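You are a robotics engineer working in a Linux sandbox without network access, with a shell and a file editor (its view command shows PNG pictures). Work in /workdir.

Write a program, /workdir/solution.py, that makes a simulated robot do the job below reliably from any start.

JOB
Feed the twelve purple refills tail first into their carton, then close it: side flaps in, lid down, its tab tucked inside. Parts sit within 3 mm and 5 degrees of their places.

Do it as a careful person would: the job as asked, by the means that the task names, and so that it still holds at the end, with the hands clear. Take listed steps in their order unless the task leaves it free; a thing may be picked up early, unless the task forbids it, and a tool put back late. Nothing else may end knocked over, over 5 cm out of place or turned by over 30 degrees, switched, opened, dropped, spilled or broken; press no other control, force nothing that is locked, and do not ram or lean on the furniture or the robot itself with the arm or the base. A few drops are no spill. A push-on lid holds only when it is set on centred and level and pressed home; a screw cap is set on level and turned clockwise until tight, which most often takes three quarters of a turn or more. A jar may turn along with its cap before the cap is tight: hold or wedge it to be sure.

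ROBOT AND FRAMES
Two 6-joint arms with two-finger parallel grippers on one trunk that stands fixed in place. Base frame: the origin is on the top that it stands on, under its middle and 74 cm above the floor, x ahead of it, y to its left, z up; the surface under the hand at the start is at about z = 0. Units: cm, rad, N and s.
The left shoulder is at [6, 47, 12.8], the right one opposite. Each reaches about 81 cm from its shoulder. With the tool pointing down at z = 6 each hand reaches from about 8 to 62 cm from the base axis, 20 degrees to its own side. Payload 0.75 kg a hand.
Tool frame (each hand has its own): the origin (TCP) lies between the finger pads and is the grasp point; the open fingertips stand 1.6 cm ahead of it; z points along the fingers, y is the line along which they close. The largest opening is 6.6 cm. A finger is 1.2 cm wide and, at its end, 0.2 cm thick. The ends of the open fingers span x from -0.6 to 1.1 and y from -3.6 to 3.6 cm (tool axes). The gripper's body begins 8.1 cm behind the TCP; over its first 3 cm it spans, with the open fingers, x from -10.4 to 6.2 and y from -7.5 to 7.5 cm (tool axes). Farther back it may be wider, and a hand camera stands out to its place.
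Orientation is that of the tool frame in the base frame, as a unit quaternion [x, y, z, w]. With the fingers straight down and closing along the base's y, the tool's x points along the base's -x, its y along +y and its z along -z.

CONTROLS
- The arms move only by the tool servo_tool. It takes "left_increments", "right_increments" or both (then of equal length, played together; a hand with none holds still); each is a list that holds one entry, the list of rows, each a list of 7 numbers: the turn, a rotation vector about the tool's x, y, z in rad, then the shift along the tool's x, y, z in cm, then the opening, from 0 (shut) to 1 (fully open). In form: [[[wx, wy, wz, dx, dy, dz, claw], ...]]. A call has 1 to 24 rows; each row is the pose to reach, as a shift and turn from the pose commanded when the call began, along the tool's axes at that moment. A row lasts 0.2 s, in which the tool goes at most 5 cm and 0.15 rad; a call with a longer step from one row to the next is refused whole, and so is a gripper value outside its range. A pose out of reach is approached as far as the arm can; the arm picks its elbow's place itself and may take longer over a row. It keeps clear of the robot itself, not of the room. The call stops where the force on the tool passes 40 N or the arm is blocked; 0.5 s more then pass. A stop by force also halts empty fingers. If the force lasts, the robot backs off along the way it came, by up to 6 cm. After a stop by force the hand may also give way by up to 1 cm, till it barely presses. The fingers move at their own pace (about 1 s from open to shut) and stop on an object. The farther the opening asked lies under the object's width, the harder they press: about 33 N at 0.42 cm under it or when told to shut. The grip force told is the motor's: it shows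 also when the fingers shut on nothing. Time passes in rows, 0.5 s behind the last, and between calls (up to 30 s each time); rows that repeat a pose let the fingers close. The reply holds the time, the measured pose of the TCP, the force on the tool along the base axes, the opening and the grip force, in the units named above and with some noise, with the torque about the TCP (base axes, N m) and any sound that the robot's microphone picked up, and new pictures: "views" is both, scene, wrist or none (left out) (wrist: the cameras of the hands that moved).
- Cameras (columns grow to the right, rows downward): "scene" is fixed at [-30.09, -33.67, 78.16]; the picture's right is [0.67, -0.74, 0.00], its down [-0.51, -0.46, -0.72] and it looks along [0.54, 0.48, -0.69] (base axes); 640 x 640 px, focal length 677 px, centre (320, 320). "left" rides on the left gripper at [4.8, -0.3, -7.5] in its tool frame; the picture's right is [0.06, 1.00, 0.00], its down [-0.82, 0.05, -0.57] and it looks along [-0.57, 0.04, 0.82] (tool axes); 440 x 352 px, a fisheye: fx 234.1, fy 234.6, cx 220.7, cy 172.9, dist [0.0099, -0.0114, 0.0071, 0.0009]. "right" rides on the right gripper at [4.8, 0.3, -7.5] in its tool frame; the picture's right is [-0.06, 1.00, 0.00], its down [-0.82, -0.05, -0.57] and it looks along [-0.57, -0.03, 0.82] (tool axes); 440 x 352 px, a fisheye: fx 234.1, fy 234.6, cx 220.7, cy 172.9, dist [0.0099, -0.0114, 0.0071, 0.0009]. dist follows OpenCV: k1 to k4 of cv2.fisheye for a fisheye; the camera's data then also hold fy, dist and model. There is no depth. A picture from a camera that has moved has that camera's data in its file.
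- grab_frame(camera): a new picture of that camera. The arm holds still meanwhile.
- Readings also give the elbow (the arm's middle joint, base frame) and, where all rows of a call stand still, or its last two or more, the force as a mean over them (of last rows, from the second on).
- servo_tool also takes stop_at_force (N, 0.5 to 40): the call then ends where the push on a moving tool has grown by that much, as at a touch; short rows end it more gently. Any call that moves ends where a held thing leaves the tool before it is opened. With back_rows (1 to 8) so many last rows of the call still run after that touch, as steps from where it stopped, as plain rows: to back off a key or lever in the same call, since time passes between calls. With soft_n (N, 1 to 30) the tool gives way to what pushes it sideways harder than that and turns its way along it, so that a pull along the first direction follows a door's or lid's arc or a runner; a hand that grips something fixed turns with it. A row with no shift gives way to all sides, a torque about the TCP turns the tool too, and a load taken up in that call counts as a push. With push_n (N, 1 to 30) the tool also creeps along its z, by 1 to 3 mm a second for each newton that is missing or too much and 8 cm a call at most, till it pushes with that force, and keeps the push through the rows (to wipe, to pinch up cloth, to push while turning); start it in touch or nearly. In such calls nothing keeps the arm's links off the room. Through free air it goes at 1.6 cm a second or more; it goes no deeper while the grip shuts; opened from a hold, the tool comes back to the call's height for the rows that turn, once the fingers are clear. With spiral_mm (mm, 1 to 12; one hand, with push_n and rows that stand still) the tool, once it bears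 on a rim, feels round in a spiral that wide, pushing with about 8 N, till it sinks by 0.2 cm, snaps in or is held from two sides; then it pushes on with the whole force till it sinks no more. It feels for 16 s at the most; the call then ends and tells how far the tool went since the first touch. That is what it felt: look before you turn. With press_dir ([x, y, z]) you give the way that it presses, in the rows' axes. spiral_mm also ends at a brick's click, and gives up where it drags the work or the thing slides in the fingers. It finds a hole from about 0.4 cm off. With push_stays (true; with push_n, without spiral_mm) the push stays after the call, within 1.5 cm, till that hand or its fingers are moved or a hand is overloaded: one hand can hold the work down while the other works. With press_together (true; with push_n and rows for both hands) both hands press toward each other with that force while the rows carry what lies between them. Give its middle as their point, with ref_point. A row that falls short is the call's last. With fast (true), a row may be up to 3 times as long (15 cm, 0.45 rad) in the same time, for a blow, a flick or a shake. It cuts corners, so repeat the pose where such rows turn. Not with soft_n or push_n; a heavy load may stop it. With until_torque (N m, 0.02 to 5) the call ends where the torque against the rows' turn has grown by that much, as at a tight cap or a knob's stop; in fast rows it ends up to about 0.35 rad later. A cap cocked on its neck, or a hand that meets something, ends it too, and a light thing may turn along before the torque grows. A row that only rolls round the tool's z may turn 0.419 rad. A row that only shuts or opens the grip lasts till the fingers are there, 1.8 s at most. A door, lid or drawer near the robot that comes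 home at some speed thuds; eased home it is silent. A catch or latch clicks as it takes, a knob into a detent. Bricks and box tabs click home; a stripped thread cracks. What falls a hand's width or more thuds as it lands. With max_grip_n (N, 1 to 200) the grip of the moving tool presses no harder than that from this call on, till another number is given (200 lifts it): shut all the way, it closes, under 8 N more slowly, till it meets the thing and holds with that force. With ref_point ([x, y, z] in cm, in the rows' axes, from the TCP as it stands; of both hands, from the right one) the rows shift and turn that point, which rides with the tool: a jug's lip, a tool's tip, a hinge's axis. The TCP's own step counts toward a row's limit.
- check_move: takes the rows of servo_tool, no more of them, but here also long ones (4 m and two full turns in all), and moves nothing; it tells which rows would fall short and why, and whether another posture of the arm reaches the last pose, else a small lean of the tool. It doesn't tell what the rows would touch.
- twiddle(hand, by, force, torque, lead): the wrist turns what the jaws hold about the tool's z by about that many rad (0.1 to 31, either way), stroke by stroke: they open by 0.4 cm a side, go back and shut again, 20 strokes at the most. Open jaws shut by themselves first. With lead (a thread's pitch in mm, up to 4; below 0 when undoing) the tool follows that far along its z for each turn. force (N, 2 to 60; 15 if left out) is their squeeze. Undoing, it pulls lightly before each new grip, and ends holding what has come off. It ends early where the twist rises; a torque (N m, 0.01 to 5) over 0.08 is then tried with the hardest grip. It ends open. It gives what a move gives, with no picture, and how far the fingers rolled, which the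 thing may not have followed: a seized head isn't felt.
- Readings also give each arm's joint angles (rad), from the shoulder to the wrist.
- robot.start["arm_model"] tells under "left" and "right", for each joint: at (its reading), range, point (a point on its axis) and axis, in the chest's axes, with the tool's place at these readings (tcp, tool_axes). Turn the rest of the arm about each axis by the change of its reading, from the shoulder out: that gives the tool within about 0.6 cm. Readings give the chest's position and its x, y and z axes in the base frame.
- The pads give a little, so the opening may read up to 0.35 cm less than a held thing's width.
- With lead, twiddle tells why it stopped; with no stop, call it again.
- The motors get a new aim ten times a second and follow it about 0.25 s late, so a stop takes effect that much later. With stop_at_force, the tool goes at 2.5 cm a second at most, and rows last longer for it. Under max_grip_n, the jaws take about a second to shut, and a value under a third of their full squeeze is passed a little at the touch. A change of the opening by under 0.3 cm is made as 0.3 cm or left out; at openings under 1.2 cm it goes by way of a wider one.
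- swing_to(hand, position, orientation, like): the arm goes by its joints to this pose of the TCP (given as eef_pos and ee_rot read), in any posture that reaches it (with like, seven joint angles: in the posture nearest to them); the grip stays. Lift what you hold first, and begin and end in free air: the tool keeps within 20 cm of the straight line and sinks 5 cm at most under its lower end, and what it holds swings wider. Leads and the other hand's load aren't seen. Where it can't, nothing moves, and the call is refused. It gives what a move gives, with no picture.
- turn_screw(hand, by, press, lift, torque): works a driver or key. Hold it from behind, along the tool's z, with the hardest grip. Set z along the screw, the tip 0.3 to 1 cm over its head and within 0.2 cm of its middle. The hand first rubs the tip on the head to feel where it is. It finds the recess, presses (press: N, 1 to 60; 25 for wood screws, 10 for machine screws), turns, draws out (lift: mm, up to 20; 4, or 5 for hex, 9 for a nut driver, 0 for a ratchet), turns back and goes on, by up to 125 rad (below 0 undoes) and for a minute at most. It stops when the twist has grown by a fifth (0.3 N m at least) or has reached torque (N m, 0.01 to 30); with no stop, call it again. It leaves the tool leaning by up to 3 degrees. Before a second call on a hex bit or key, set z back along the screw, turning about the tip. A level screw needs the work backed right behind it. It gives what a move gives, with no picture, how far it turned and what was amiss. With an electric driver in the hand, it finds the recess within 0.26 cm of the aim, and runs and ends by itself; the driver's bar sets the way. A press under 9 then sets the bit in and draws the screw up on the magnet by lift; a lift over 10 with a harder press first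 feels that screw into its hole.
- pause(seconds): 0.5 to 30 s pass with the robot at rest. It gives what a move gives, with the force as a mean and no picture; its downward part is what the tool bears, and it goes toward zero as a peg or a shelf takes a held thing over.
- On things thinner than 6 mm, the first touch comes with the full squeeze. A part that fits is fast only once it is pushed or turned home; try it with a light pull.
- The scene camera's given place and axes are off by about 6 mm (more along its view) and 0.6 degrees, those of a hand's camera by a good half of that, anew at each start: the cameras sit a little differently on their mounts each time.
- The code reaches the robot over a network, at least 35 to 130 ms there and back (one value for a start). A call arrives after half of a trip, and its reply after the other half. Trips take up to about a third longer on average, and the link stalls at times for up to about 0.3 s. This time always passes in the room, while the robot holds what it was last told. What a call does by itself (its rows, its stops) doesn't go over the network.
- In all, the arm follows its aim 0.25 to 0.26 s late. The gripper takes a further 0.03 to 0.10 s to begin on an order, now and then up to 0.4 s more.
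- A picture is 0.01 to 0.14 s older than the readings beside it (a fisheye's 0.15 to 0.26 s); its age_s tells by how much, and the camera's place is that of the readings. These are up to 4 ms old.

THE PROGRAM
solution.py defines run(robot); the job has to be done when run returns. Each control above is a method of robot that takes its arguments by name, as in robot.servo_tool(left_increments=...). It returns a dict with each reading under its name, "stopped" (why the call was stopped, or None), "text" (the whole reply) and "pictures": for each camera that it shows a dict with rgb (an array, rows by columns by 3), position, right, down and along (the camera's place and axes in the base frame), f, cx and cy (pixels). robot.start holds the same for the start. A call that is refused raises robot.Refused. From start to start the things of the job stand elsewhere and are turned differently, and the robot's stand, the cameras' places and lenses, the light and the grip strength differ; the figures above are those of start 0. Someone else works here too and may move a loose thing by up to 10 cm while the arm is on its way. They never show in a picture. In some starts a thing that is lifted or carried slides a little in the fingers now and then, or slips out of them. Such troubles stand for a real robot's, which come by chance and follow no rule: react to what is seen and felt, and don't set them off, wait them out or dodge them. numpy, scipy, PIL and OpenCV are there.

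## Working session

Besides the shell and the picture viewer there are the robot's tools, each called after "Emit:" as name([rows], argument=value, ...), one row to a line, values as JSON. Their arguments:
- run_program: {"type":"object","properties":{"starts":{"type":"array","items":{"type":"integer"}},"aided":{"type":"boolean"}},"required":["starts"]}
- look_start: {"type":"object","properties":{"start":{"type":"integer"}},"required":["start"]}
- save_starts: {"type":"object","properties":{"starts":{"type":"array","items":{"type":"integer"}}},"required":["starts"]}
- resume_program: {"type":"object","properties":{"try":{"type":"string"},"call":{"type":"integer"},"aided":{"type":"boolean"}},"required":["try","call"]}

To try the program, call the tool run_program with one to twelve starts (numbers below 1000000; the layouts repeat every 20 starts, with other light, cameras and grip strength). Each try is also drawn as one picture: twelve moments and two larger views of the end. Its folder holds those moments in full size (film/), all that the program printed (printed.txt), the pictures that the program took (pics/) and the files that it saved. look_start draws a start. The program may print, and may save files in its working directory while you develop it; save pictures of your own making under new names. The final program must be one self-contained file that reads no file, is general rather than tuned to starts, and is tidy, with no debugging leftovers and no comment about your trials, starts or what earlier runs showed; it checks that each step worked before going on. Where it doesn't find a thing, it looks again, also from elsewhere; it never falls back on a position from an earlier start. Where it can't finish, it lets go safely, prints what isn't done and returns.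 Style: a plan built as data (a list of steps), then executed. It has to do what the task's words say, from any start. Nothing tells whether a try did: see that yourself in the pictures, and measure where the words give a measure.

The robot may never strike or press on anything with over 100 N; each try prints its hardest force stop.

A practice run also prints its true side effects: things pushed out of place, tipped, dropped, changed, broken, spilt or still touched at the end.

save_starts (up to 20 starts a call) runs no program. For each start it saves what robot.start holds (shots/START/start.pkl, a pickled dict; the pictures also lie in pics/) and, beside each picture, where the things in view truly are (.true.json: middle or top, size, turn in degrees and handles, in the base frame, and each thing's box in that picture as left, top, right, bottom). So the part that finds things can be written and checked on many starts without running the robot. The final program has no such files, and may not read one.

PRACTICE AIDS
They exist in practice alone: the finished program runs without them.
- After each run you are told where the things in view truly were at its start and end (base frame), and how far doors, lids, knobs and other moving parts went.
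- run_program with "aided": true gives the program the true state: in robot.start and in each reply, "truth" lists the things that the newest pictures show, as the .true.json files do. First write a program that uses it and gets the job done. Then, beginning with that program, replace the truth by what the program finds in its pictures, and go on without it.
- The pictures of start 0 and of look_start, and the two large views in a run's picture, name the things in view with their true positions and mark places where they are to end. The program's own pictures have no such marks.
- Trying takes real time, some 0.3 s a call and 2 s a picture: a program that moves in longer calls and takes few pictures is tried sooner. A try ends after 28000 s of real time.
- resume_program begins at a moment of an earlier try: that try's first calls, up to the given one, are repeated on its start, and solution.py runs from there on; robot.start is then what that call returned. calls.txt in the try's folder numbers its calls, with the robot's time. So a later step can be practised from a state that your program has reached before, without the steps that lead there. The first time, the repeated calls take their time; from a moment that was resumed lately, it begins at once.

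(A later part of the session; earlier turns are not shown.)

```bash
cd /workdir; for s in 1384 6000 6042; do echo == $s; cat runs/145_start$s/fill.txt | cut -c1-200; done; ls runs/145_start6000
```

```text
== 1384
61 1 c-0-1 14 L1 y3
94 2 c-0+1 16 13 L11 y23
127 3 c-1-1 19 17 13 L223 y312
153 4 c-1+1 19 -1 -5 -7 L0999 y2303
191 5 c-1-1 2 -6 -16 -19 -21 L97110 y23232
221 6 c-0+1 3 -8 -13 -13 -18 -18 L022211 y422323
294 7 c-1-1 12 9 -2 -14 -14 -20 -20 L6720000 y2333232
335 8 c-1+1 14 11 7 5 -13 -15 -20 -20 L55560100 y32222323
370 9 c-1-1 19 17 10 7 5 2 0 -18 -19 L235666600 y233232323
424 10 c-0+0 19 18 13 11 8 6 3 -1 -5 -6 L2223334544 y3333333330
460 11 c-2-1 16 15 10 8 5 2 -1 -7 -8 -11 -16 L11122222222 y22323232403
490 12 c-0+1 19 19 14 12 9 6 4 -1 -4 -5 -10 -11 L111222333333 y132323233123
== 6000
63 1 c-0-1 18 L3 y3
95 2 c-1+1 17 14 L00 y23
125 3 c-1-1 17 12 -7 L019 y322
152 4 c-1+1 2 0 -5 -8 L9999 y0311
180 5 c-1-1 13 2 -11 -14 -16 L65544 y35323
236 6 c-0+1 13 11 -12 -12 -17 -18 L662321 y112332
263 7 c-0-1 14 11 7 -12 -13 -18 -19 L6660000 y3032323
== 6042
60 1 c-0-1 18 L2 y3
96 2 c-0+1 19 17 L23 y22
123 3 c-0-1 19 9 6 L232 y313
150 4 c-0+1 1 -1 -5 -7 L9999 y1214
178 5 c-0-1 13 -10 -12 -15 -17 L64333 y33232
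207 6 c-0+1 14 12 -10 -12 -15 -17 L564333 y222424
235 7 c-0-1 14 12 8 -12 -12 -17 -18 L5671100 y3133232
283 8 c-0+0 16 14 9 7 4 2 -18 L3333340 y3333303
313 9 c-1+0 16 13 9 7 4 1 -3 -20 L33344440 y23323032
382 10 c-0+0 20 18 15 10 8 5 3 -2 -2 -7 L1222233333 y2322321230
410 11 c-0+0 20 17 15 10 8 5 3 -2 -2 -8 -11 L12222333333 y32332303203
438 12 c-1+0 19 17 14 10 8 5 3 -2 -2 -8 -10 -14 L112223333333 y232232123122
0063_l_fill.pkl
0095_r_fill.pkl
0125_l_fill.pkl
0152_r_fill.pkl
0180_l_fill.pkl
0236_r_fill.pkl
0263_l_fill.pkl
calls.txt
fill.txt
film
film.png
held.txt
locate.txt
pics
printed.txt
solution.py
state_4_30.txt
truth.txt
```

```bash
cd /workdir; for s in 6063 6085 6176; do echo == $s; cat runs/145_start$s/fill.txt | cut -c1-200; done; for s in 1384 6042 6063 6085; do echo == $s; cat runs/145_start$s/ob.txt | cut -c1-190 | grep -v slid; done
```

```text
== 6063
62 1 c-1-1 18 L3 y3
92 2 c-1+1 18 16 L23 y23
120 3 c-1-1 18 17 12 L233 y322
151 4 c-1+1 19 17 -4 -7 L0199 y2403
177 5 c-1-1 3 0 -6 -11 -14 L99765 y21132
208 6 c-0+1 13 -7 -10 -12 -17 -18 L632221 y324224
265 7 c-0+0 20 18 15 13 7 7 2 L1223333 y3333320
293 8 c-0+1 20 18 15 13 8 7 3 0 L11222222 y42423203
322 9 c-0-1 20 18 15 13 8 8 3 0 -4 L112222223 y232332023
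350 10 c-0+0 20 18 15 13 8 7 2 0 -4 -6 L1122222223 y3232320323
378 11 c-1+0 19 18 14 13 7 7 2 -1 -4 -6 -9 L11222222334 y23233202323
406 12 c-1+0 19 17 14 12 7 6 2 -1 -4 -6 -9 -11 L112222223344 y323232032323
== 6085
60 1 c-1-1 16 L0 y3
95 2 c-1+1 19 17 L22 y23
123 3 c-1-1 13 12 -6 L229 y323
155 4 c-1+1 13 12 -5 -8 L2299 y1332
186 5 c-1-1 19 17 11 -12 -14 L12465 y32323
214 6 c-1+1 17 12 9 -12 -14 L24465 y32032
246 7 c-0-1 19 17 12 10 5 -17 -19 L1244422 y3230323
276 8 c-0+1 17 12 10 5 4 -17 -18 L2444521 y3202132
311 9 c-1+0 19 17 12 10 6 4 -1 -3 -21 L224445560 y323030223
399 10 c-0+0 20 18 15 12 9 7 3 -1 -3 -7 L1112222223 y2321222320
434 11 c-0+0 20 18 15 12 9 7 3 -1 -3 -7 -10 L01122222224 y32303132303
473 12 c-1+0 20 18 15 12 9 7 3 0 -3 -6 -10 -12 L011222222233 y232122142123
== 6176
60 1 c-1-1 18 L2 y1
98 2 c-1+1 14 13 L20 y03
129 3 c-0-1 19 17 13 L122 y112
== 1384
513 r == crease the tab F[ -3.42 -12.69   6.77] w6.59 lef113 lid115 rig118 tuc42 c-1+0 L111122233233
518 l HEADS [ 2.1  1.4  1.   0.6 -0.7 -1. ] true [ 2.   1.5  1.1  0.6 -0.3 -0.7] c-1+0 18 18 13 11 8 6 3 -2 -6 -6 -11 -12 L111122232333 y233323233032
518 l   push -0.71 -> -0.90
534 l HEADS [ 2.1  1.4  1.   0.7 -0.7 -1.4] true [ 2.   1.5  1.1  0.8 -0.2 -1.1] c-1+0 18 18 13 11 8 6 3 -1 -5 -5 -13 -14 L111222332322 y233323233132
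534 l   push 1.01 -> 0.41
551 l HEADS [ 2.   1.5  0.5  0.  -1.3 -1.9] true [ 2.1  1.6  0.5  0.2 -0.7 -1.6] c-1+0 19 18 14 11 5 3 0 -5 -9 -9 -16 -19 L101200111102 y333323233023
551 l   push 1.49 -> 1.03
565 l HEADS [ 1.8  1.3  0.5  0.  -1.4 -1.9] true [ 1.8  1.3  0.5 -0.1 -0.9 -1.6] c-1+0 18 18 13 8 5 3 -1 -5 -9 -9 -16 -19 L000000010102 y333323233123
565 l   push -1.61 -> -1.13
582 l HEADS [ 1.8  1.2  0.6  0.2 -1.1 -1.5] true [ 1.8  1.2  0.6  0.3 -0.6 -1.2] c-1+0 18 18 12 9 6 4 1 -5 -8 -9 -14 -19 L000001111112 y333323233023
582 l   push 0.57 -> 0.29
598 l HEADS [ 1.8  1.1  0.5 -0.  -1.5 -1.9] true [ 1.8  1.2  0.5 -0.1 -1.  -1.6] c-1+0 18 18 12 9 5 3 -1 -5 -10 -11 -16 -19 L000000010002 y333323233023
598 l   push -1.69 -> -1.01
615 l HEADS [ 1.8  1.2  0.5 -0.1 -0.5 -1.4] true [ 1.8  1.2  0.5 -0.1 -0.9 -2. ] c-1+0 18 18 12 9 5 3 -1 -7 -9 -13 -18 -19 L000000000112 y333323233023
621 r HEADS [ 1.6  0.8  0.3 -0.8 -1.7 -2.1] true [ 1.8  0.9  0.3 -0.7 -1.5 -2.2] c-1+0 18 18 12 9 5 3 -1 -7 -9 -13 -18 -19 L000000000112 y333323233023
621 r   push -1.85 -> -1.23
637 r HEADS [ 1.6  0.8  0.3 -0.5 -1.  -2.1] true [ 1.8  0.9  0.3 -0.4 -0.8 -2.2] c-1+0 18 18 12 9 5 3 -1 -6 -9 -10 -18 -19 L000000010112 y333323233023
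643 l HEADS [ 1.8  1.2  0.5 -0.1 -0.5 -1.4] true [ 1.8  1.2  0.5 -0.1 -0.9 -2. ] c-1+0 18 18 12 9 5 3 -1 -6 -9 -10 -18 -19 L000000010112 y333323233023
645 r == stand the refills upright F[ -2.53 -12.11   6.25] w4.55 lef113 lid120 rig118 tuc34 c-1+0 L000000010112
658 r == fold in the right flap F[-0.1  -0.77  0.8 ] w5.56 lef113 lid120 rig22 tuc34 c-1+0 L000000010102
671 l == fold in the left flap F[-0.46  0.77  0.95] w6.61 lef19 lid120 rig28 tuc34 c-1-1 L0000001010
675 r fingers F[-0.14 -0.87  0.48] w6.61 lef4 lid70 rig14 tuc36 c-1-4 L00000001000
692 r == bring the lid down F[ 0.89 -1.18  2.24] w1.30 lef10 lid42 rig10 tuc36 c-2+0 L0000000000
694 r fingers F[ 0.69 -1.22  1.92] w2.05 lef9 lid37 rig9 tuc36 c-2+0 L0000000000
696 r fingers F[ 0.51 -1.3   1.45] w3.13 lef7 lid30 rig7 tuc36 c-2+0 L0000000000
709 l fingers F[-2.34 -0.28  0.81] w5.80 lef7 lid30 rig7 tuc82 c-1+0 L000000
713 l fingers F[-2.08 -0.32  0.55] w5.29 lef7 lid30 rig7 tuc96 c-1+0 L0000000
715 r fingers F[ 0.22 -1.47  0.99] w4.16 lef5 lid22 rig5 tuc95 c-1+0 L000000
717 r fingers F[-0.05 -1.53  0.55] w4.81 lef3 lid9 rig3 tuc88 c-1+0 L00000
727 r press_home F[ 0.49 -1.38  1.61] w2.95 lef1 lid0 rig1 tuc83 c-1+0 L01100
731 TOP 2.0 False False lef1 lid0 rig1 tuc83 c-1+0
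== 6042
462 r == crease the tab F[ -3.39 -12.54   6.7 ] w6.55 lef112 lid116 rig118 tuc54 c-1+0 L11222333333
467 l HEADS [ 2.1  1.6  1.2  0.8  0.1 -0.5] true [ 2.1  1.7  1.3  1.   0.3 -0.5] c-1+0 19 17 14 10 8 5 3 -2 -2 -8 -10 -14 L112223333333 y332232123122
467 l   push 0.09 -> -0.90
482 l HEADS [ 2.   1.6  1.1  0.7 -0.6 -1.5] true [ 2.2  1.8  1.3  0.8 -0.6 -1.5] c-1+0 20 17 15 10 9 5 3 -6 -6 -13 -15 -19 L112222300000 y332232123022
482 l   push 1.09 -> 0.41
496 l HEADS [ 2.   1.6  1.2 -0.2 -0.8 -1.5] true [ 2.2  1.7  1.2 -0.2 -0.6 -1.5] c-1+0 20 17 15 10 9 0 -2 -6 -7 -13 -15 -19 L111121000000 y333232223022
496 l   push 1.61 -> 1.03
511 l HEADS [ 1.8  1.3  0.9  0.1 -0.7 -1.5] true [ 1.9  1.3  0.8  0.1 -0.6 -1.5] c-1+0 19 16 13 8 5 1 -1 -6 -7 -13 -15 -19 L000000000000 y332232123022
511 l   push 1.29 -> 0.91
526 l HEADS [ 1.8  1.2  0.8  0.1 -0.7 -1.5] true [ 1.9  1.2  0.8  0.1 -0.6 -1.5] c-1+0 19 16 12 8 6 1 -1 -6 -7 -13 -15 -19 L000000000000 y332232123022
532 r HEADS [ 2.2  1.6  0.6  0.  -0.4 -1.8] true [ 1.6  0.6 -0.1 -0.7 -1.3 -1.9] c-1+0 19 16 12 8 6 1 -1 -6 -7 -13 -15 -19 L000000000000 y332232123022
532 r   push 0.01 -> -0.35
549 r HEADS [ 1.6  0.6  0.  -0.7 -1.6 -1.9] true [ 1.6  0.6 -0.1 -1.  -1.6 -1.9] c-1+0 19 16 12 8 6 1 -1 -6 -8 -14 -16 -19 L000000001100 y332232123022
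549 r   push -1.77 -> -1.23
565 r HEADS [ 1.6  0.6  0.4  0.  -0.9 -1.8] true [ 1.6  0.6  0.3 -0.2 -0.7 -1.9] c-1+0 19 16 12 8 6 2 1 -4 -5 -10 -15 -19 L000001111200 y332232132122
571 l HEADS [ 1.8  1.2  0.8  0.3 -0.4 -1.5] true [ 1.9  1.2  0.8  0.4 -0.3 -1.5] c-1+0 19 16 12 8 6 2 1 -4 -5 -10 -15 -19 L000001111200 y332232132122
571 l   push 0.25 -> -0.25
586 l HEADS [ 1.8  1.2  0.8  0.  -0.7 -1.6] true [ 1.9  1.2  0.8  0.1 -0.6 -1.6] c-1+0 19 16 12 8 5 1 -1 -6 -7 -13 -16 -19 L000000000000 y332232123022
592 r HEADS [ 2.2  1.6  0.6  0.  -0.5 -1.8] true [ 1.6  0.5 -0.1 -0.7 -1.3 -1.9] c-1+0 19 16 12 8 5 1 -1 -6 -7 -13 -16 -19 L000000000000 y332232123022
592 r   push 0.01 -> -0.35
607 r HEADS [ 1.6  0.6 -0.4 -0.7 -1.6 -1.9] true [ 1.6  0.6 -0.5 -1.  -1.6 -2.1] c-1+0 19 16 12 8 6 1 -3 -8 -8 -14 -16 -19 L000000111101 y332232223022
607 r   push -0.89 -> -0.58
621 r HEADS [ 1.6  0.6  0.1 -0.6 -1.4 -1.8] true [ 1.6  0.6  0.  -0.7 -1.3 -1.8] c-0+0 19 16 13 8 6 2 0 -5 -7 -13 -15 -18 L000000010000 y333232123022
627 l HEADS [ 1.9  1.3  0.8  0.1 -0.5 -1.5] true [ 1.9  1.3  0.8  0.2 -0.3 -1.5] c-0+0 19 16 13 8 6 2 0 -5 -7 -13 -15 -18 L000000010000 y333232123022
627 l   push 1.25 -> 1.03
642 l HEADS [ 1.8  1.2  0.8  0.1 -0.6 -1.5] true [ 1.9  1.3  0.8  0.2 -0.6 -1.5] c-0+0 19 16 13 8 6 2 -1 -6 -7 -13 -15 -18 L000000000000 y333232123022
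648 r HEADS [ 2.2  1.6  0.6  0.  -0.4 -1.8] true [ 1.6  0.6 -0.1 -0.7 -1.3 -1.8] c-0+0 19 16 13 8 6 2 -1 -6 -7 -13 -15 -18 L000000000000 y333232123022
648 r   push 0.01 -> -0.35
664 r HEADS [ 2.2  1.6  0.  -0.5 -1.4 -1.8] true [ 1.6  0.6 -0.1 -0.7 -1.3 -1.8] c-0+0 19 16 13 8 6 2 -1 -6 -7 -13 -16 -18 L000000000010 y333232123022
664 r   push 1.61 -> 0.93
678 r HEADS [ 2.2  0.8  0.1 -0.3 -0.6 -1.9] true [ 0.7 -0.  -0.4 -0.7 -1.3 -1.9] c-0+0 19 12 9 5 3 -1 -2 -7 -7 -13 -15 -19 L032221110000 y333232123022
680 r == stand the refills upright F[ -2.43 -12.15   6.11] w4.44 lef112 lid125 rig118 tuc43 c-0+0 L032221110000
694 r == fold in the right flap F[-0.01 -0.78  0.68] w5.54 lef112 lid124 rig23 tuc43 c-0+0 L032221110000
706 l == fold in the left flap F[-0.47  0.89  0.67] w6.55 lef7 lid124 rig28 tuc44 c-1-3 L032222111100
710 r fingers F[-0.14 -1.05  0.22] w6.61 lef6 lid72 rig11 tuc43 c-1+0 L033322211111
727 r == bring the lid down F[ 0.76 -1.14  2.05] w1.30 lef10 lid40 rig10 tuc44 c-1+1 L0332221111
728 r fingers F[ 0.76 -1.14  2.05] w1.30 lef10 lid40 rig10 tuc44 c-1+1 L0332221111
730 r fingers F[ 0.38 -1.29  1.27] w2.73 lef6 lid27 rig6 tuc44 c-1+1 L0332221111
741 l fingers F[-2.48 -0.    0.73] w5.51 lef6 lid28 rig6 tuc78 c-1+1 L21111
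745 l fingers F[-2.1   0.    0.38] w4.76 lef6 lid29 rig6 tuc98 c-1+1 L21111
747 r fingers F[ 0.3  -1.26  1.09] w3.62 lef5 lid23 rig5 tuc96 c-1+1 L21111
749 r fingers F[ 0.13 -1.32  0.69] w4.52 lef3 lid13 rig3 tuc90 c-1+0 L21111
759 r press_home F[ 0.43 -1.23  1.45] w2.96 lef1 lid0 rig1 tuc83 c-1+0 L21110
763 TOP 0.0 False False lef1 lid0 rig1 tuc83 c-1+0
== 6063
431 r == crease the tab F[ -3.35 -12.56   6.9 ] w6.60 lef112 lid120 rig118 tuc54 c-1+0 L1222223344
436 l HEADS [ 1.9  1.5  0.8  0.  -0.4 -1.4] true [ 1.9  1.5  0.9  0.5  0.1 -0.3] c-1+0 19 17 14 12 7 6 2 -1 -4 -6 -9 -11 L112222223344 y323232032323
436 l   push -0.03 -> -0.25
450 l HEADS [ 1.9  1.5  0.9  0.6  0.2 -0.3] true [ 1.9  1.5  1.   0.7  0.1 -0.3] c-1+0 19 17 14 12 7 7 2 -1 -4 -6 -9 -11 L112223333444 y323223032323
450 l   push 0.13 -> -0.90
464 l HEADS [ 2.   1.6  0.9  0.6 -0.9 -2. ] true [ 2.   1.5  1.   0.7 -0.9 -2.1] c-1+0 19 18 14 12 7 7 2 -1 -9 -11 -18 -19 L111222330021 y323223032323
464 l   push 0.89 -> 0.41
478 l HEADS [ 2.   1.6  0.5 -0.2 -0.9 -2. ] true [ 2.   1.5  0.7 -0.2 -0.9 -2.1] c-1+0 19 18 14 12 5 4 -2 -5 -9 -11 -18 -19 L011210000021 y323223032323
478 l   push 1.53 -> 1.03
492 l HEADS [ 1.8  1.   0.3 -0.2 -0.9 -2. ] true [ 1.9  1.   0.4 -0.2 -0.9 -2.1] c-1+0 19 17 14 10 4 4 -2 -5 -9 -11 -18 -19 L111000000021 y323223032323
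498 r HEADS [ 1.9  1.5  0.5 -0.5 -1.  -1.9] true [ 2.1  1.6  0.4 -0.5 -1.1 -2.1] c-1+0 19 17 14 10 4 4 -2 -5 -9 -11 -18 -19 L111000000021 y323223032323
498 r   push 1.45 -> 0.93
513 r HEADS [ 1.9  1.5  0.5 -0.5 -1.1 -1.9] true [ 2.1  1.6  0.4 -0.5 -1.1 -2.1] c-1+0 19 18 14 9 4 4 -2 -5 -9 -11 -18 -19 L111000000021 y323223032323
513 r   push 1.49 -> 0.81
528 r HEADS [ 1.9  1.5  0.5 -1.2 -1.6 -2. ] true [ 1.9  1.6  0.3 -1.2 -1.7 -2.1] c-1+0 19 17 14 10 4 3 -6 -9 -11 -14 -17 -19 L011000222221 y323223032323
528 r   push -1.73 -> -1.23
545 r HEADS [ 1.8  1.4  0.4 -0.6 -1.1 -1.6] true [ 1.9  1.5  0.3 -0.5 -1.1 -1.8] c-1+0 19 17 13 10 4 3 -2 -5 -9 -11 -15 -18 L001000000000 y323223032323
545 r   push 1.37 -> 0.69
559 r HEADS [ 1.8  1.1  0.3 -0.5 -1.1 -1.6] true [ 1.9  1.2  0.3 -0.6 -1.1 -1.8] c-1+0 19 16 12 10 4 3 -2 -6 -9 -11 -15 -18 L000000000000 y323223032323
565 l HEADS [ 2.2  1.7  1.   0.4 -0.9 -1.5] true [ 1.6  1.   0.4 -0.2 -0.9 -1.5] c-1+0 19 16 12 10 4 3 -2 -6 -9 -11 -15 -18 L000000000000 y323223032323
565 l   push 1.01 -> 0.41
580 l HEADS [ 2.2  1.7  0.  -0.6 -1.5 -2. ] true [ 1.6  0.  -0.6 -1.1 -1.5 -2.1] c-1+0 19 16 12 5 -1 -1 -6 -9 -12 -14 -18 -19 L000333322221 y323223032323
580 l   push -1.69 -> -1.13
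595 l HEADS [ 1.6  1.   0.3 -0.4 -1.5 -2. ] true [ 1.6  0.9  0.4 -0.3 -1.5 -2. ] c-1+0 19 16 12 9 4 2 -3 -6 -12 -14 -17 -19 L000001002221 y323223032323
595 l   push -1.69 -> -1.01
611 l HEADS [ 1.6  1.   0.3 -0.2 -0.8 -2. ] true [ 1.6  1.   0.4 -0.2 -0.9 -2. ] c-1+0 19 16 12 10 4 3 -2 -6 -9 -14 -17 -19 L000000000221 y323223032323
617 r HEADS [ 1.8  1.2  0.4 -0.6 -1.6 -2. ] true [ 1.9  1.2  0.3 -0.6 -1.7 -2.1] c-1+0 19 16 12 10 4 3 -2 -6 -9 -14 -17 -19 L000000000221 y323223032323
617 r   push -1.77 -> -1.23
632 r HEADS [ 1.8  1.2  0.5 -0.5 -1.1 -2. ] true [ 1.9  1.2  0.3 -0.6 -1.1 -2.1] c-1+0 19 16 12 10 4 3 -2 -6 -9 -11 -18 -19 L000000000021 y323223032323
638 l HEADS [ 1.7  1.   0.3 -0.2 -0.9 -2. ] true [ 1.6  1.   0.4 -0.2 -0.9 -2.1] c-1+0 19 16 12 10 4 3 -2 -6 -9 -11 -18 -19 L000000000021 y323223032323
640 r == stand the refills upright F[ -2.43 -12.24   6.32] w4.60 lef112 lid122 rig118 tuc45 c-1+0 L000000000021
655 r == fold in the right flap F[ 0.08 -0.82  0.73] w5.60 lef112 lid122 rig24 tuc45 c-1+0 L000000000021
669 l == fold in the left flap F[-0.38  0.94  0.77] w6.55 lef17 lid122 rig30 tuc45 c-1-3 L0000000021
673 r fingers F[-0.08 -0.89  0.51] w6.60 lef15 lid74 rig19 tuc48 c-2-3 L0000000000
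690 r == bring the lid down F[ 0.77 -1.15  2.18] w1.30 lef10 lid40 rig10 tuc48 c-1+1 L000000000
692 r fingers F[ 0.7  -1.19  2.  ] w1.80 lef9 lid38 rig9 tuc48 c-1+1 L00000000
694 r fingers F[ 0.44 -1.28  1.4 ] w3.10 lef6 lid28 rig6 tuc48 c-1+1 L00000000
705 l fingers F[-2.37  0.03  0.56] w5.25 lef6 lid28 rig6 tuc84 c-1+0 L000000
707 l fingers F[-2.12 -0.    0.55] w4.62 lef6 lid29 rig6 tuc96 c-1+0 L000000
709 r fingers F[ 0.19 -1.39  1.02] w3.90 lef5 lid22 rig5 tuc94 c-1+0 L00000
711 r fingers F[ 0.13 -1.45  0.67] w4.62 lef3 lid12 rig3 tuc89 c-1+0 L00000
723 r press_home F[ 0.45 -1.36  1.67] w3.05 lef1 lid0 rig1 tuc83 c-1+0 L00000
727 TOP -1.0 False False lef1 lid0 rig1 tuc83 c-1+0
== 6085
498 r == crease the tab F[ -3.34 -12.6    6.72] w6.55 lef112 lid128 rig118 tuc45 c-0+0 L011222222233
503 l HEADS [ 2.   1.6  1.2  0.9  0.1 -0.6] true [ 2.   1.7  1.2  0.6  0.  -0.5] c-0+0 20 18 15 12 9 7 3 0 -3 -6 -10 -11 L011222222233 y232122142123
503 l   push 0.05 -> -0.90
518 l HEADS [ 2.   1.6  1.3  1.  -0.6 -1.4] true [ 2.   1.7  1.3  0.6 -0.6 -1.4] c-0+0 20 18 15 13 10 8 3 0 -6 -10 -14 -16 L011222220000 y232122142023
518 l   push 1.25 -> 0.41
534 l HEADS [ 2.   1.6  0.6  0.2 -0.7 -1.4] true [ 2.   1.7  0.6  0.  -0.6 -1.4] c-0+0 20 18 15 13 6 4 0 -4 -6 -10 -14 -16 L011200000000 y232123242023
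534 l   push 0.57 -> 0.29
548 l HEADS [ 2.   1.6  0.6  0.2 -0.7 -1.4] true [ 2.   1.7  0.6  0.  -0.6 -1.4] c-0+0 20 18 15 13 6 4 0 -4 -6 -10 -14 -16 L011100000000 y232123242023
548 l   push 1.57 -> 1.03
564 l HEADS [ 1.9  1.4  0.6  0.2 -0.6 -1.4] true [ 2.   1.4  0.6 -0.1 -0.6 -1.4] c-0+0 20 17 14 10 6 4 -1 -4 -6 -10 -14 -16 L000000000000 y232123242023
564 l   push 0.61 -> 0.17
578 l HEADS [ 1.9  1.3  0.1 -0.2 -1.4 -2.1] true [ 2.   1.4  0.1 -0.4 -1.3 -2. ] c-0+0 20 17 14 10 4 2 -2 -6 -10 -13 -17 -19 L000021112222 y232123232023
578 l   push -1.61 -> -1.13
592 l HEADS [ 2.   1.6  1.2  0.1 -1.4 -2.1] true [ 2.   1.7  1.3 -0.1 -1.3 -2. ] c-0+0 20 18 15 13 10 8 -1 -4 -10 -13 -17 -19 L011222002222 y232122242023
592 l   push -1.61 -> -1.01
607 l HEADS [ 2.   1.7  1.3  0.3 -0.6 -2.1] true [ 2.   1.7  1.3  0.  -0.6 -2. ] c-0+0 20 18 15 13 10 8 0 -3 -6 -13 -17 -19 L011222000222 y232122242023
607 l   push 1.29 -> 0.05
621 l HEADS [ 2.   1.6  0.  -0.3 -1.4 -2.1] true [ 2.   1.7 -0.  -0.5 -1.3 -2. ] c-0+0 20 18 15 13 3 1 -3 -6 -10 -13 -17 -19 L011122122222 y232123232023
621 l   push -1.61 -> -0.89
639 r HEADS [ 1.8  1.1  0.6 -0.7 -1.7 -2. ] true [ 1.7  1.   0.4 -0.4 -1.7 -2.1] c-0+0 20 17 14 10 6 4 0 -4 -6 -14 -17 -19 L000000000221 y232123232023
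639 r   push -1.85 -> -1.23
654 r HEADS [ 2.1  0.3 -0.1 -0.4 -1.5 -2.1] true [ 0.2 -0.2 -0.6 -1.2 -1.7 -2.1] c-0+0 12 10 7 4 2 -1 -5 -7 -11 -14 -17 -19 L554433333221 y232123322023
654 r   push -0.25 -> 0.08
670 r HEADS [ 2.2  0.3 -0.1 -0.4 -1.4 -2. ] true [ 0.2 -0.2 -0.6 -1.2 -1.7 -2.1] c-0+0 12 10 7 4 2 -1 -5 -7 -11 -14 -17 -19 L554433333221 y232123322023
670 r   push -0.25 -> 0.20
684 r HEADS [ 2.2  0.3 -0.1 -0.5 -1.5 -2.1] true [ 0.2 -0.2 -0.6 -1.2 -1.7 -2.1] c-0+0 12 10 7 4 2 -1 -5 -7 -11 -14 -17 -19 L554433333221 y232123322023
684 r   push -0.29 -> 0.32
699 r HEADS [ 2.2  0.3 -0.1 -0.6 -1.4 -2.1] true [ 0.2 -0.2 -0.6 -1.2 -1.7 -2.1] c-0+0 12 10 7 4 2 -1 -4 -7 -11 -14 -17 -19 L554433333221 y232123322023
699 r   push -0.29 -> 0.44
714 r HEADS [ 2.2  0.2 -0.2 -0.6 -1.5 -2.1] true [ 0.2 -0.2 -0.6 -1.2 -1.7 -2.1] c-0+0 12 10 7 4 2 -1 -4 -7 -11 -14 -17 -19 L554443333221 y232123322023
714 r   push -0.37 -> 0.56
728 r HEADS [ 2.2  1.7 -0.2 -0.6 -1.5 -2.1] true [ 1.7 -0.2 -0.6 -1.2 -1.7 -2.1] c-0+0 20 17 14 4 2 -1 -4 -7 -11 -14 -17 -19 L000443333221 y232123322023
728 r   push -0.73 -> -0.58
743 r HEADS [ 1.7 -0.2 -0.6 -1.5 -1.8 -2.1] true [ 1.7 -0.2 -0.6 -1.2 -1.7 -2.1] c-0+0 20 17 14 4 2 -1 -4 -7 -11 -14 -17 -19 L000433333221 y232123322023
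743 r   push -0.77 -> 0.68
757 r HEADS [ 1.8  1.4  1.  -1.5 -1.8 -2.1] true [ 1.8  1.4  1.  -1.2 -1.7 -2.1] c-0+0 20 18 15 12 10 7 -4 -7 -11 -14 -17 -19 L001122333221 y232123322023
757 r   push -1.97 -> -1.11
774 l HEADS [ 2.   1.6  1.3  0.6 -0.4 -0.9] true [ 2.   1.7  1.3  0.3 -0.3 -0.9] c-0+0 20 18 15 12 10 7 1 -2 -5 -8 -12 -14 L001122101122 y232123232023
774 l   push -0.43 -> -0.90
788 l HEADS [ 2.   1.6  1.3  0.5 -0.7 -2. ] true [ 2.   1.7  1.3  0.3 -0.7 -2. ] c-0+0 20 18 15 12 10 7 1 -2 -7 -14 -17 -19 L001122110221 y232123232023
788 l   push 1.29 -> 0.41
802 l HEADS [ 2.   1.4  0.8  0.2 -0.7 -2. ] true [ 2.1  1.4  0.8  0.  -0.7 -2. ] c-0+0 21 17 14 10 8 3 0 -3 -7 -14 -17 -19 L000000000221 y232123232023
802 l   push 0.81 -> 0.29
817 l HEADS [ 2.   1.4  0.4  0.  -1.5 -2. ] true [ 2.1  1.4  0.3 -0.4 -1.6 -2. ] c-0+0 21 17 14 10 5 1 -2 -5 -11 -14 -17 -19 L000011113221 y232123332023
817 l   push -1.65 -> -1.13
831 l HEADS [ 2.   1.4  0.4  0.1 -1.5 -2. ] true [ 2.1  1.4  0.3 -0.3 -1.6 -2. ] c-0+0 21 17 14 10 5 2 -1 -4 -11 -14 -17 -19 L000011113221 y232123332023
831 l   push -1.69 -> -1.01
847 l HEADS [ 2.   1.4  0.8  0.3 -0.7 -2. ] true [ 2.1  1.4  0.7  0.  -0.6 -2. ] c-0+0 21 17 14 10 7 3 0 -3 -6 -14 -17 -19 L000000000221 y232123232023
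847 l   push 0.73 -> 0.17
862 l HEADS [ 2.   1.4  0.2 -0.2 -1.5 -2. ] true [ 2.1  1.4  0.1 -0.4 -1.6 -2. ] c-0+0 21 17 14 10 4 1 -2 -6 -11 -14 -17 -19 L000022123221 y232123322023
862 l   push -1.69 -> -0.89
877 l HEADS [ 2.   1.5  1.2  0.2 -0.7 -2. ] true [ 2.1  1.5  1.1 -0.  -0.7 -2. ] c-0+0 21 17 15 12 9 6 0 -3 -7 -14 -17 -19 L000112000221 y332123332023
877 l   push 1.49 -> 1.03
892 l HEADS [ 2.   1.1  0.6  0.2 -0.7 -2. ] true [ 2.1  1.1  0.4  0.  -0.7 -2. ] c-0+0 21 17 13 9 6 3 0 -3 -7 -14 -17 -19 L001110000221 y333123332023
892 l   push 0.53 -> 0.05
908 r HEADS [ 2.2  1.7  0.1 -1.2 -1.8 -2. ] true [ 1.7  0.  -0.3 -0.9 -1.7 -2.1] c-0+0 21 17 13 5 3 0 -3 -6 -11 -14 -17 -19 L001332223221 y332123322023
908 r   push -1.93 -> -1.23
923 r HEADS [ 1.8  1.4  1.  -0.4 -0.6 -1. ] true [ 1.8  1.5  1.  -0.  -0.6 -1.1] c-0+0 21 18 16 13 10 7 1 -2 -5 -8 -12 -14 L001122111122 y232123232023
923 r   push -0.67 -> -1.00
937 r HEADS [ 1.8  1.4  1.  -0.3 -1.1 -2. ] true [ 1.8  1.5  1.  -0.  -1.  -2.1] c-0+0 21 18 16 13 10 7 1 -2 -5 -10 -17 -19 L001122111021 y232123232023
937 r   push 1.41 -> 0.93
951 r HEADS [ 1.7  1.2  0.3 -0.6 -1.1 -2. ] true [ 1.7  1.1  0.3 -0.3 -1.  -2.1] c-0+0 21 17 14 11 7 3 0 -3 -7 -10 -17 -19 L000000000021 y232123232023
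957 l HEADS [ 2.   1.4  0.8  0.2 -0.7 -2. ] true [ 2.1  1.4  0.7  0.  -0.7 -2. ] c-0+0 21 17 14 11 7 3 0 -3 -7 -10 -17 -19 L000000000021 y232123232023
957 l   push 0.73 -> 0.41
971 l HEADS [ 2.   1.4  0.4  0.1 -0.8 -2. ] true [ 2.1  1.4  0.4 -0.1 -0.7 -2. ] c-0+0 21 17 14 10 6 2 -1 -4 -7 -10 -17 -19 L000011010021 y232123332023
977 r HEADS [ 1.7  1.   0.2 -0.7 -1.1 -2. ] true [ 1.7  1.   0.  -0.6 -1.  -2.1] c-0+0 21 17 14 10 6 2 -1 -4 -7 -10 -17 -19 L000011010021 y232123332023
979 r == stand the refills upright F[ -2.67 -12.15   6.44] w4.66 lef112 lid124 rig118 tuc41 c-0+0 L000011010021
993 r == fold in the right flap F[-0.   -0.83  0.62] w5.56 lef112 lid123 rig18 tuc41 c-1+0 L000000000021
1005 l == fold in the left flap F[-0.56  0.9   0.75] w6.61 lef10 lid123 rig26 tuc40 c-1-2 L000000000021
1009 r fingers F[-0.13 -0.96  0.33] w6.61 lef9 lid70 rig9 tuc36 c-1-3 L443322123221
1027 r == bring the lid down F[ 0.78 -1.27  2.29] w1.30 lef10 lid42 rig10 tuc37 c-1+2 L5443333221
1029 r fingers F[ 0.6  -1.31  1.97] w1.96 lef9 lid37 rig9 tuc37 c-1+0 L5443333221
1031 r fingers F[ 0.42 -1.36  1.55] w3.02 lef7 lid30 rig7 tuc37 c-1+0 L5443333221
1042 l fingers F[-2.52  0.07  0.81] w5.56 lef7 lid32 rig7 tuc76 c-1+0 L543333221
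1046 l fingers F[-2.11  0.01  0.27] w4.79 lef8 lid33 rig8 tuc99 c-0+0 L543333221
1048 r fingers F[ 0.32 -1.49  1.01] w4.39 lef5 lid23 rig5 tuc98 c-0+0 L543333221
1050 r fingers F[ 0.26 -1.53  0.77] w5.15 lef4 lid15 rig4 tuc94 c-0-1 L543333221
1059 r press_home F[ 0.7  -1.43  1.82] w3.04 lef2 lid7 rig2 tuc88 c-0+0 L210000112
1063 TOP 6.8 False False lef2 lid7 rig2 tuc88 c-0+0
1080 r fingers F[ 0.6  -1.22  2.01] w2.20 lef2 lid7 rig2 tuc88 c-0+0 L
1082 r fingers F[ 0.33 -1.31  1.39] w3.44 lef2 lid7 rig2 tuc88 c-0+0 L
1095 l fingers F[-2.4   0.04  0.75] w4.99 lid7 rig2 tuc88 c-0+0 L
1099 l fingers F[-2.12  0.07  0.35] w4.68 lid7 rig2 tuc88 c-0+0 L
1101 r fingers F[ 0.18 -1.35  1.1 ] w4.18 lid7 rig2 tuc88 c-0+0 L
1103 r fingers F[ 0.1  -1.43  0.55] w5.08 lid7 rig2 tuc88 c-0+0 L
1114 r press_home F[ 0.3  -1.32  1.81] w2.99 lid0 rig1 tuc83 c-0+0 L
1118 TOP 2.0 False False lid0 rig1 tuc83 c-0+0
```

```bash
cd /workdir; for d in runs/144_start*; do echo == $d; cat $d/fill.txt | cut -c1-200; done
```

```text
== runs/144_start1384
59 1 c-1-1 18 L0 y3
91 2 c-1+1 18 14 L00 y11
122 3 c-0-1 18 15 12 L000 y303
154 4 c-0+1 19 15 11 8 L0000 y1113
188 5 c-0-1 19 15 11 8 3 L00000 y30322
244 6 c-0+1 20 17 14 12 9 0 L112230 y232320
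275 7 c-0-1 19 15 11 8 5 1 -13 L0000005 y3132301
323 8 c+1+4 21 19 16 13 11 7 2 -5 L11223337 y06060020
357 9 c+1+4 21 19 16 14 11 8 3 0 -4 L011222223 y060600200
387 10 c+1+5 13 10 7 5 2 -1 -6 -8 -13 -16 L5554444332 y0808003007
== runs/144_start6000
62 1 c-0-1 19 L1 y2
93 2 c-1+1 16 12 L10 y04
126 3 c-1-1 18 13 -6 L019 y222
153 4 c-0+1 17 14 9 -8 L0009 y0431
186 5 c-0-1 17 14 9 6 -10 L00008 y22132
214 6 c-0+1 18 14 9 6 1 -14 L000005 y043112
244 7 c-0+0 18 14 9 6 2 -2 -16 L0000003 y1223013
272 8 c-0+1 17 14 9 6 3 0 -7 -18 L00001102 y04311032
301 9 c-1+0 19 17 12 9 6 3 -1 -4 -21 L122233340 y122300203
341 10 c-1+0 19 18 11 9 6 4 1 -1 -5 -21 L1144555560 y2223333202
373 11 c-1-1 18 18 11 9 6 4 1 -2 -4 -15 -21 L11344455500 y22232323033
407 12 c-1+1 18 18 11 9 6 4 1 -1 -4 -6 -11 -13 L113344555555 y133232323121
== runs/144_start6021
62 1 c-1-1 17 L0 y3
98 2 c-1+1 19 17 L12 y23
126 3 c-0-1 19 17 10 L120 y323
155 4 c-0+1 20 17 14 8 L1220 y2323
185 5 c-0-1 20 18 14 8 5 L12200 y32313
215 6 c-0+1 20 18 15 8 5 1 L122000 y232323
244 7 c-0-1 20 18 15 8 5 1 -2 L1220000 y3232313
278 8 c-0+1 20 18 15 12 9 7 3 -5 L12233440 y23232323
305 9 c-0+0 20 17 15 12 10 7 4 -5 -9 L122334400 y323232323
332 10 c-1+0 19 17 14 12 9 7 4 2 -2 -11 L1223344551 y2323232323
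359 11 c-1+0 19 17 14 12 9 6 4 1 -2 -13 -16 L12233445500 y32323232323
394 12 c-1+0 19 17 14 12 9 7 4 1 -2 -4 -7 -10 L122334455667 y232323232322
== runs/144_start6042
62 1 c-1-1 16 L1 y3
103 2 c-0+1 18 15 L00 y13
132 3 c-0-1 18 15 11 L000 y313
165 4 c-0+1 19 15 11 8 L0000 y2313
193 5 c-0-1 19 15 12 8 4 L00000 y31321
222 6 c-0+1 19 15 12 9 4 0 L000000 y231303
251 7 c-0-1 4 2 -1 -4 -7 -10 -12 L9887766 y3232122
== runs/144_start6063
59 1 c-0-1 19 L2 y2
94 2 c-0+1 18 -4 L09 y13
123 3 c-0-1 18 12 -6 L009 y232
156 4 c-0+1 18 11 9 -10 L0008 y0223
192 5 c-0-1 19 15 12 4 -12 L11106 y23132
220 6 c-0+1 19 15 13 9 2 -13 L112306 y122234
253 7 c-0-1 20 15 13 9 2 -2 -16 L1123004 y2313232
280 8 c-0+1 19 15 13 9 7 4 1 -17 L11233440 y12223233
316 9 c-0+1 19 15 13 9 7 4 1 -2 -20 L112334550 y122232303
356 10 c-0+1 20 15 13 9 7 4 2 -1 -11 -20 L1123344400 y1222323034
386 11 c-1+0 19 15 12 9 7 4 1 -1 -5 -16 -21 L11233444400 y23132321132
416 12 c-1+0 19 15 13 9 7 4 2 -2 -5 -8 -10 -21 L112333444440 y231323212302
== runs/144_start6085
68 1 c-0-1 18 L0 y2
102 2 c-0+1 19 -4 L09 y03
130 3 c-0-1 19 -3 -6 L099 y202
161 4 c-0+1 1 -4 -7 -10 L9988 y0313
187 5 c-0-1 5 -9 -11 -14 -17 L05443 y33232
220 6 c-0+1 14 11 -11 -14 -17 -19 L563322 y132424
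251 7 c-0-1 14 11 -2 -10 -14 -18 -18 L5600000 y3123332
304 8 c-0+0 19 18 14 11 6 5 2 -6 L22333430 y32233320
335 9 c-0-1 19 18 14 12 6 5 2 0 -11 L123334340 y323242303
365 10 c-0+1 19 18 14 12 6 6 1 1 -6 -11 L1223242320 y2323332022
404 11 c-0+0 20 18 15 12 7 5 0 -1 -7 -10 -18 L12234112102 y23233330220
442 12 c-1+0 19 17 13 11 6 2 -3 -4 -10 -11 -16 -21 L122340000000 y232333302232
== runs/144_start6107
62 1 c-0-1 18 L0 y3
96 2 c-1+1 17 13 L00 y23
122 3 c-1-1 19 17 11 L120 y323
154 4 c-0+1 18 14 11 7 L0000 y2413
185 5 c-0-1 20 17 14 11 6 L12220 y32222
215 6 c-0+1 20 17 15 12 6 1 L122200 y241303
247 7 c-0-1 20 18 15 12 6 2 -2 L1122000 y3232223
274 8 c-0+1 20 18 15 12 6 2 -1 -5 L11220000 y23130323
303 9 c-0-1 20 18 15 12 9 6 3 0 -9 L112223330 y323222323
330 10 c-0+0 20 18 15 12 9 6 3 1 -2 -12 L1122233440 y2323132323
359 11 c-1+0 20 17 15 12 9 6 3 1 -2 -13 -16 L11222334500 y32221232322
399 12 c-1+0 20 17 14 12 9 6 4 1 -2 -4 -7 -19 L112233445560 y232313332223
== runs/144_start6129
60 1 c-0-1 17 L0 y2
91 2 c-0+1 18 15 L00 y03
122 3 c-0-1 18 15 12 L000 y223
153 4 c-0+1 20 17 14 8 L1110 y0323
183 5 c-0-1 19 17 14 8 5 L11100 y22313
210 6 c-0+1 20 18 15 8 5 2 L112000 y032313
239 7 c-0-1 19 16 13 8 5 2 -2 L0000000 y2231323
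267 8 c-0+1 20 18 15 12 9 7 4 2 L11233344 y13232313
296 9 c-0+0 20 17 15 12 9 7 4 1 -9 L112333440 y123232323
324 10 c-1+0 19 17 14 12 9 7 3 1 -2 -12 L1123334450 y1323232323
354 11 c-1+0 19 17 14 11 9 6 3 1 -2 -5 -16 L11233344550 y12323232323
390 12 c-1+0 19 17 14 11 9 6 3 1 -2 -4 -7 -10 L112334445566 y123232323221
== runs/144_start6151
57 1 c-1-1 19 L1 y3
92 2 c-1+1 19 16 L11 y13
123 3 c-1-1 19 17 11 L120 y313
152 4 c-1+1 19 17 14 6 L1220 y1313
182 5 c-0-1 20 17 14 11 8 L12233 y31323
212 6 c-0+1 20 17 14 11 8 2 L122220 y231322
242 7 c-0-1 20 17 15 11 9 5 -1 L1222220 y3232302
270 8 c-0+1 20 17 15 11 9 6 -2 -6 L12222200 y23232212
297 9 c-1+0 20 17 14 11 9 6 3 0 -9 L122233340 y323231213
327 10 c-1+1 19 17 14 11 9 6 3 -1 -4 -13 L1222333330 y2323221223
360 11 c-1+0 19 17 14 11 9 6 3 -1 -4 -13 -16 L12223333300 y32323121313
391 12 c-1+1 19 17 14 11 9 6 3 -1 -4 -7 -10 -19 L112233333330 y232322122323
== runs/144_start6176
62 1 c-1-1 19 L2 y3
95 2 c-1+1 17 13 L00 y13
124 3 c-1-1 17 14 10 L000 y323
153 4 c-0+1 19 17 14 7 L1220 y1313
184 5 c-0-1 20 17 14 8 3 L12200 y32313
209 6 c-0+1 20 18 14 12 8 1 L122220 y131313
239 7 c-0-1 20 18 15 12 9 7 -2 L1222330 y3231312
266 8 c-0+0 20 18 15 13 9 7 4 -4 L12233340 y13231313
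294 9 c-0+0 20 18 15 12 9 7 4 -5 -9 L122333400 y223232213
324 10 c-1+0 19 17 14 12 8 6 2 0 -4 -11 L1222222330 y2323231223
355 11 c-1+0 19 17 14 12 9 6 2 -1 -4 -7 -16 L11223333330 y22323221322
383 12 c-1+0 19 17 14 12 9 7 3 0 -3 -5 -8 -20 L112233334450 y132323132311
```

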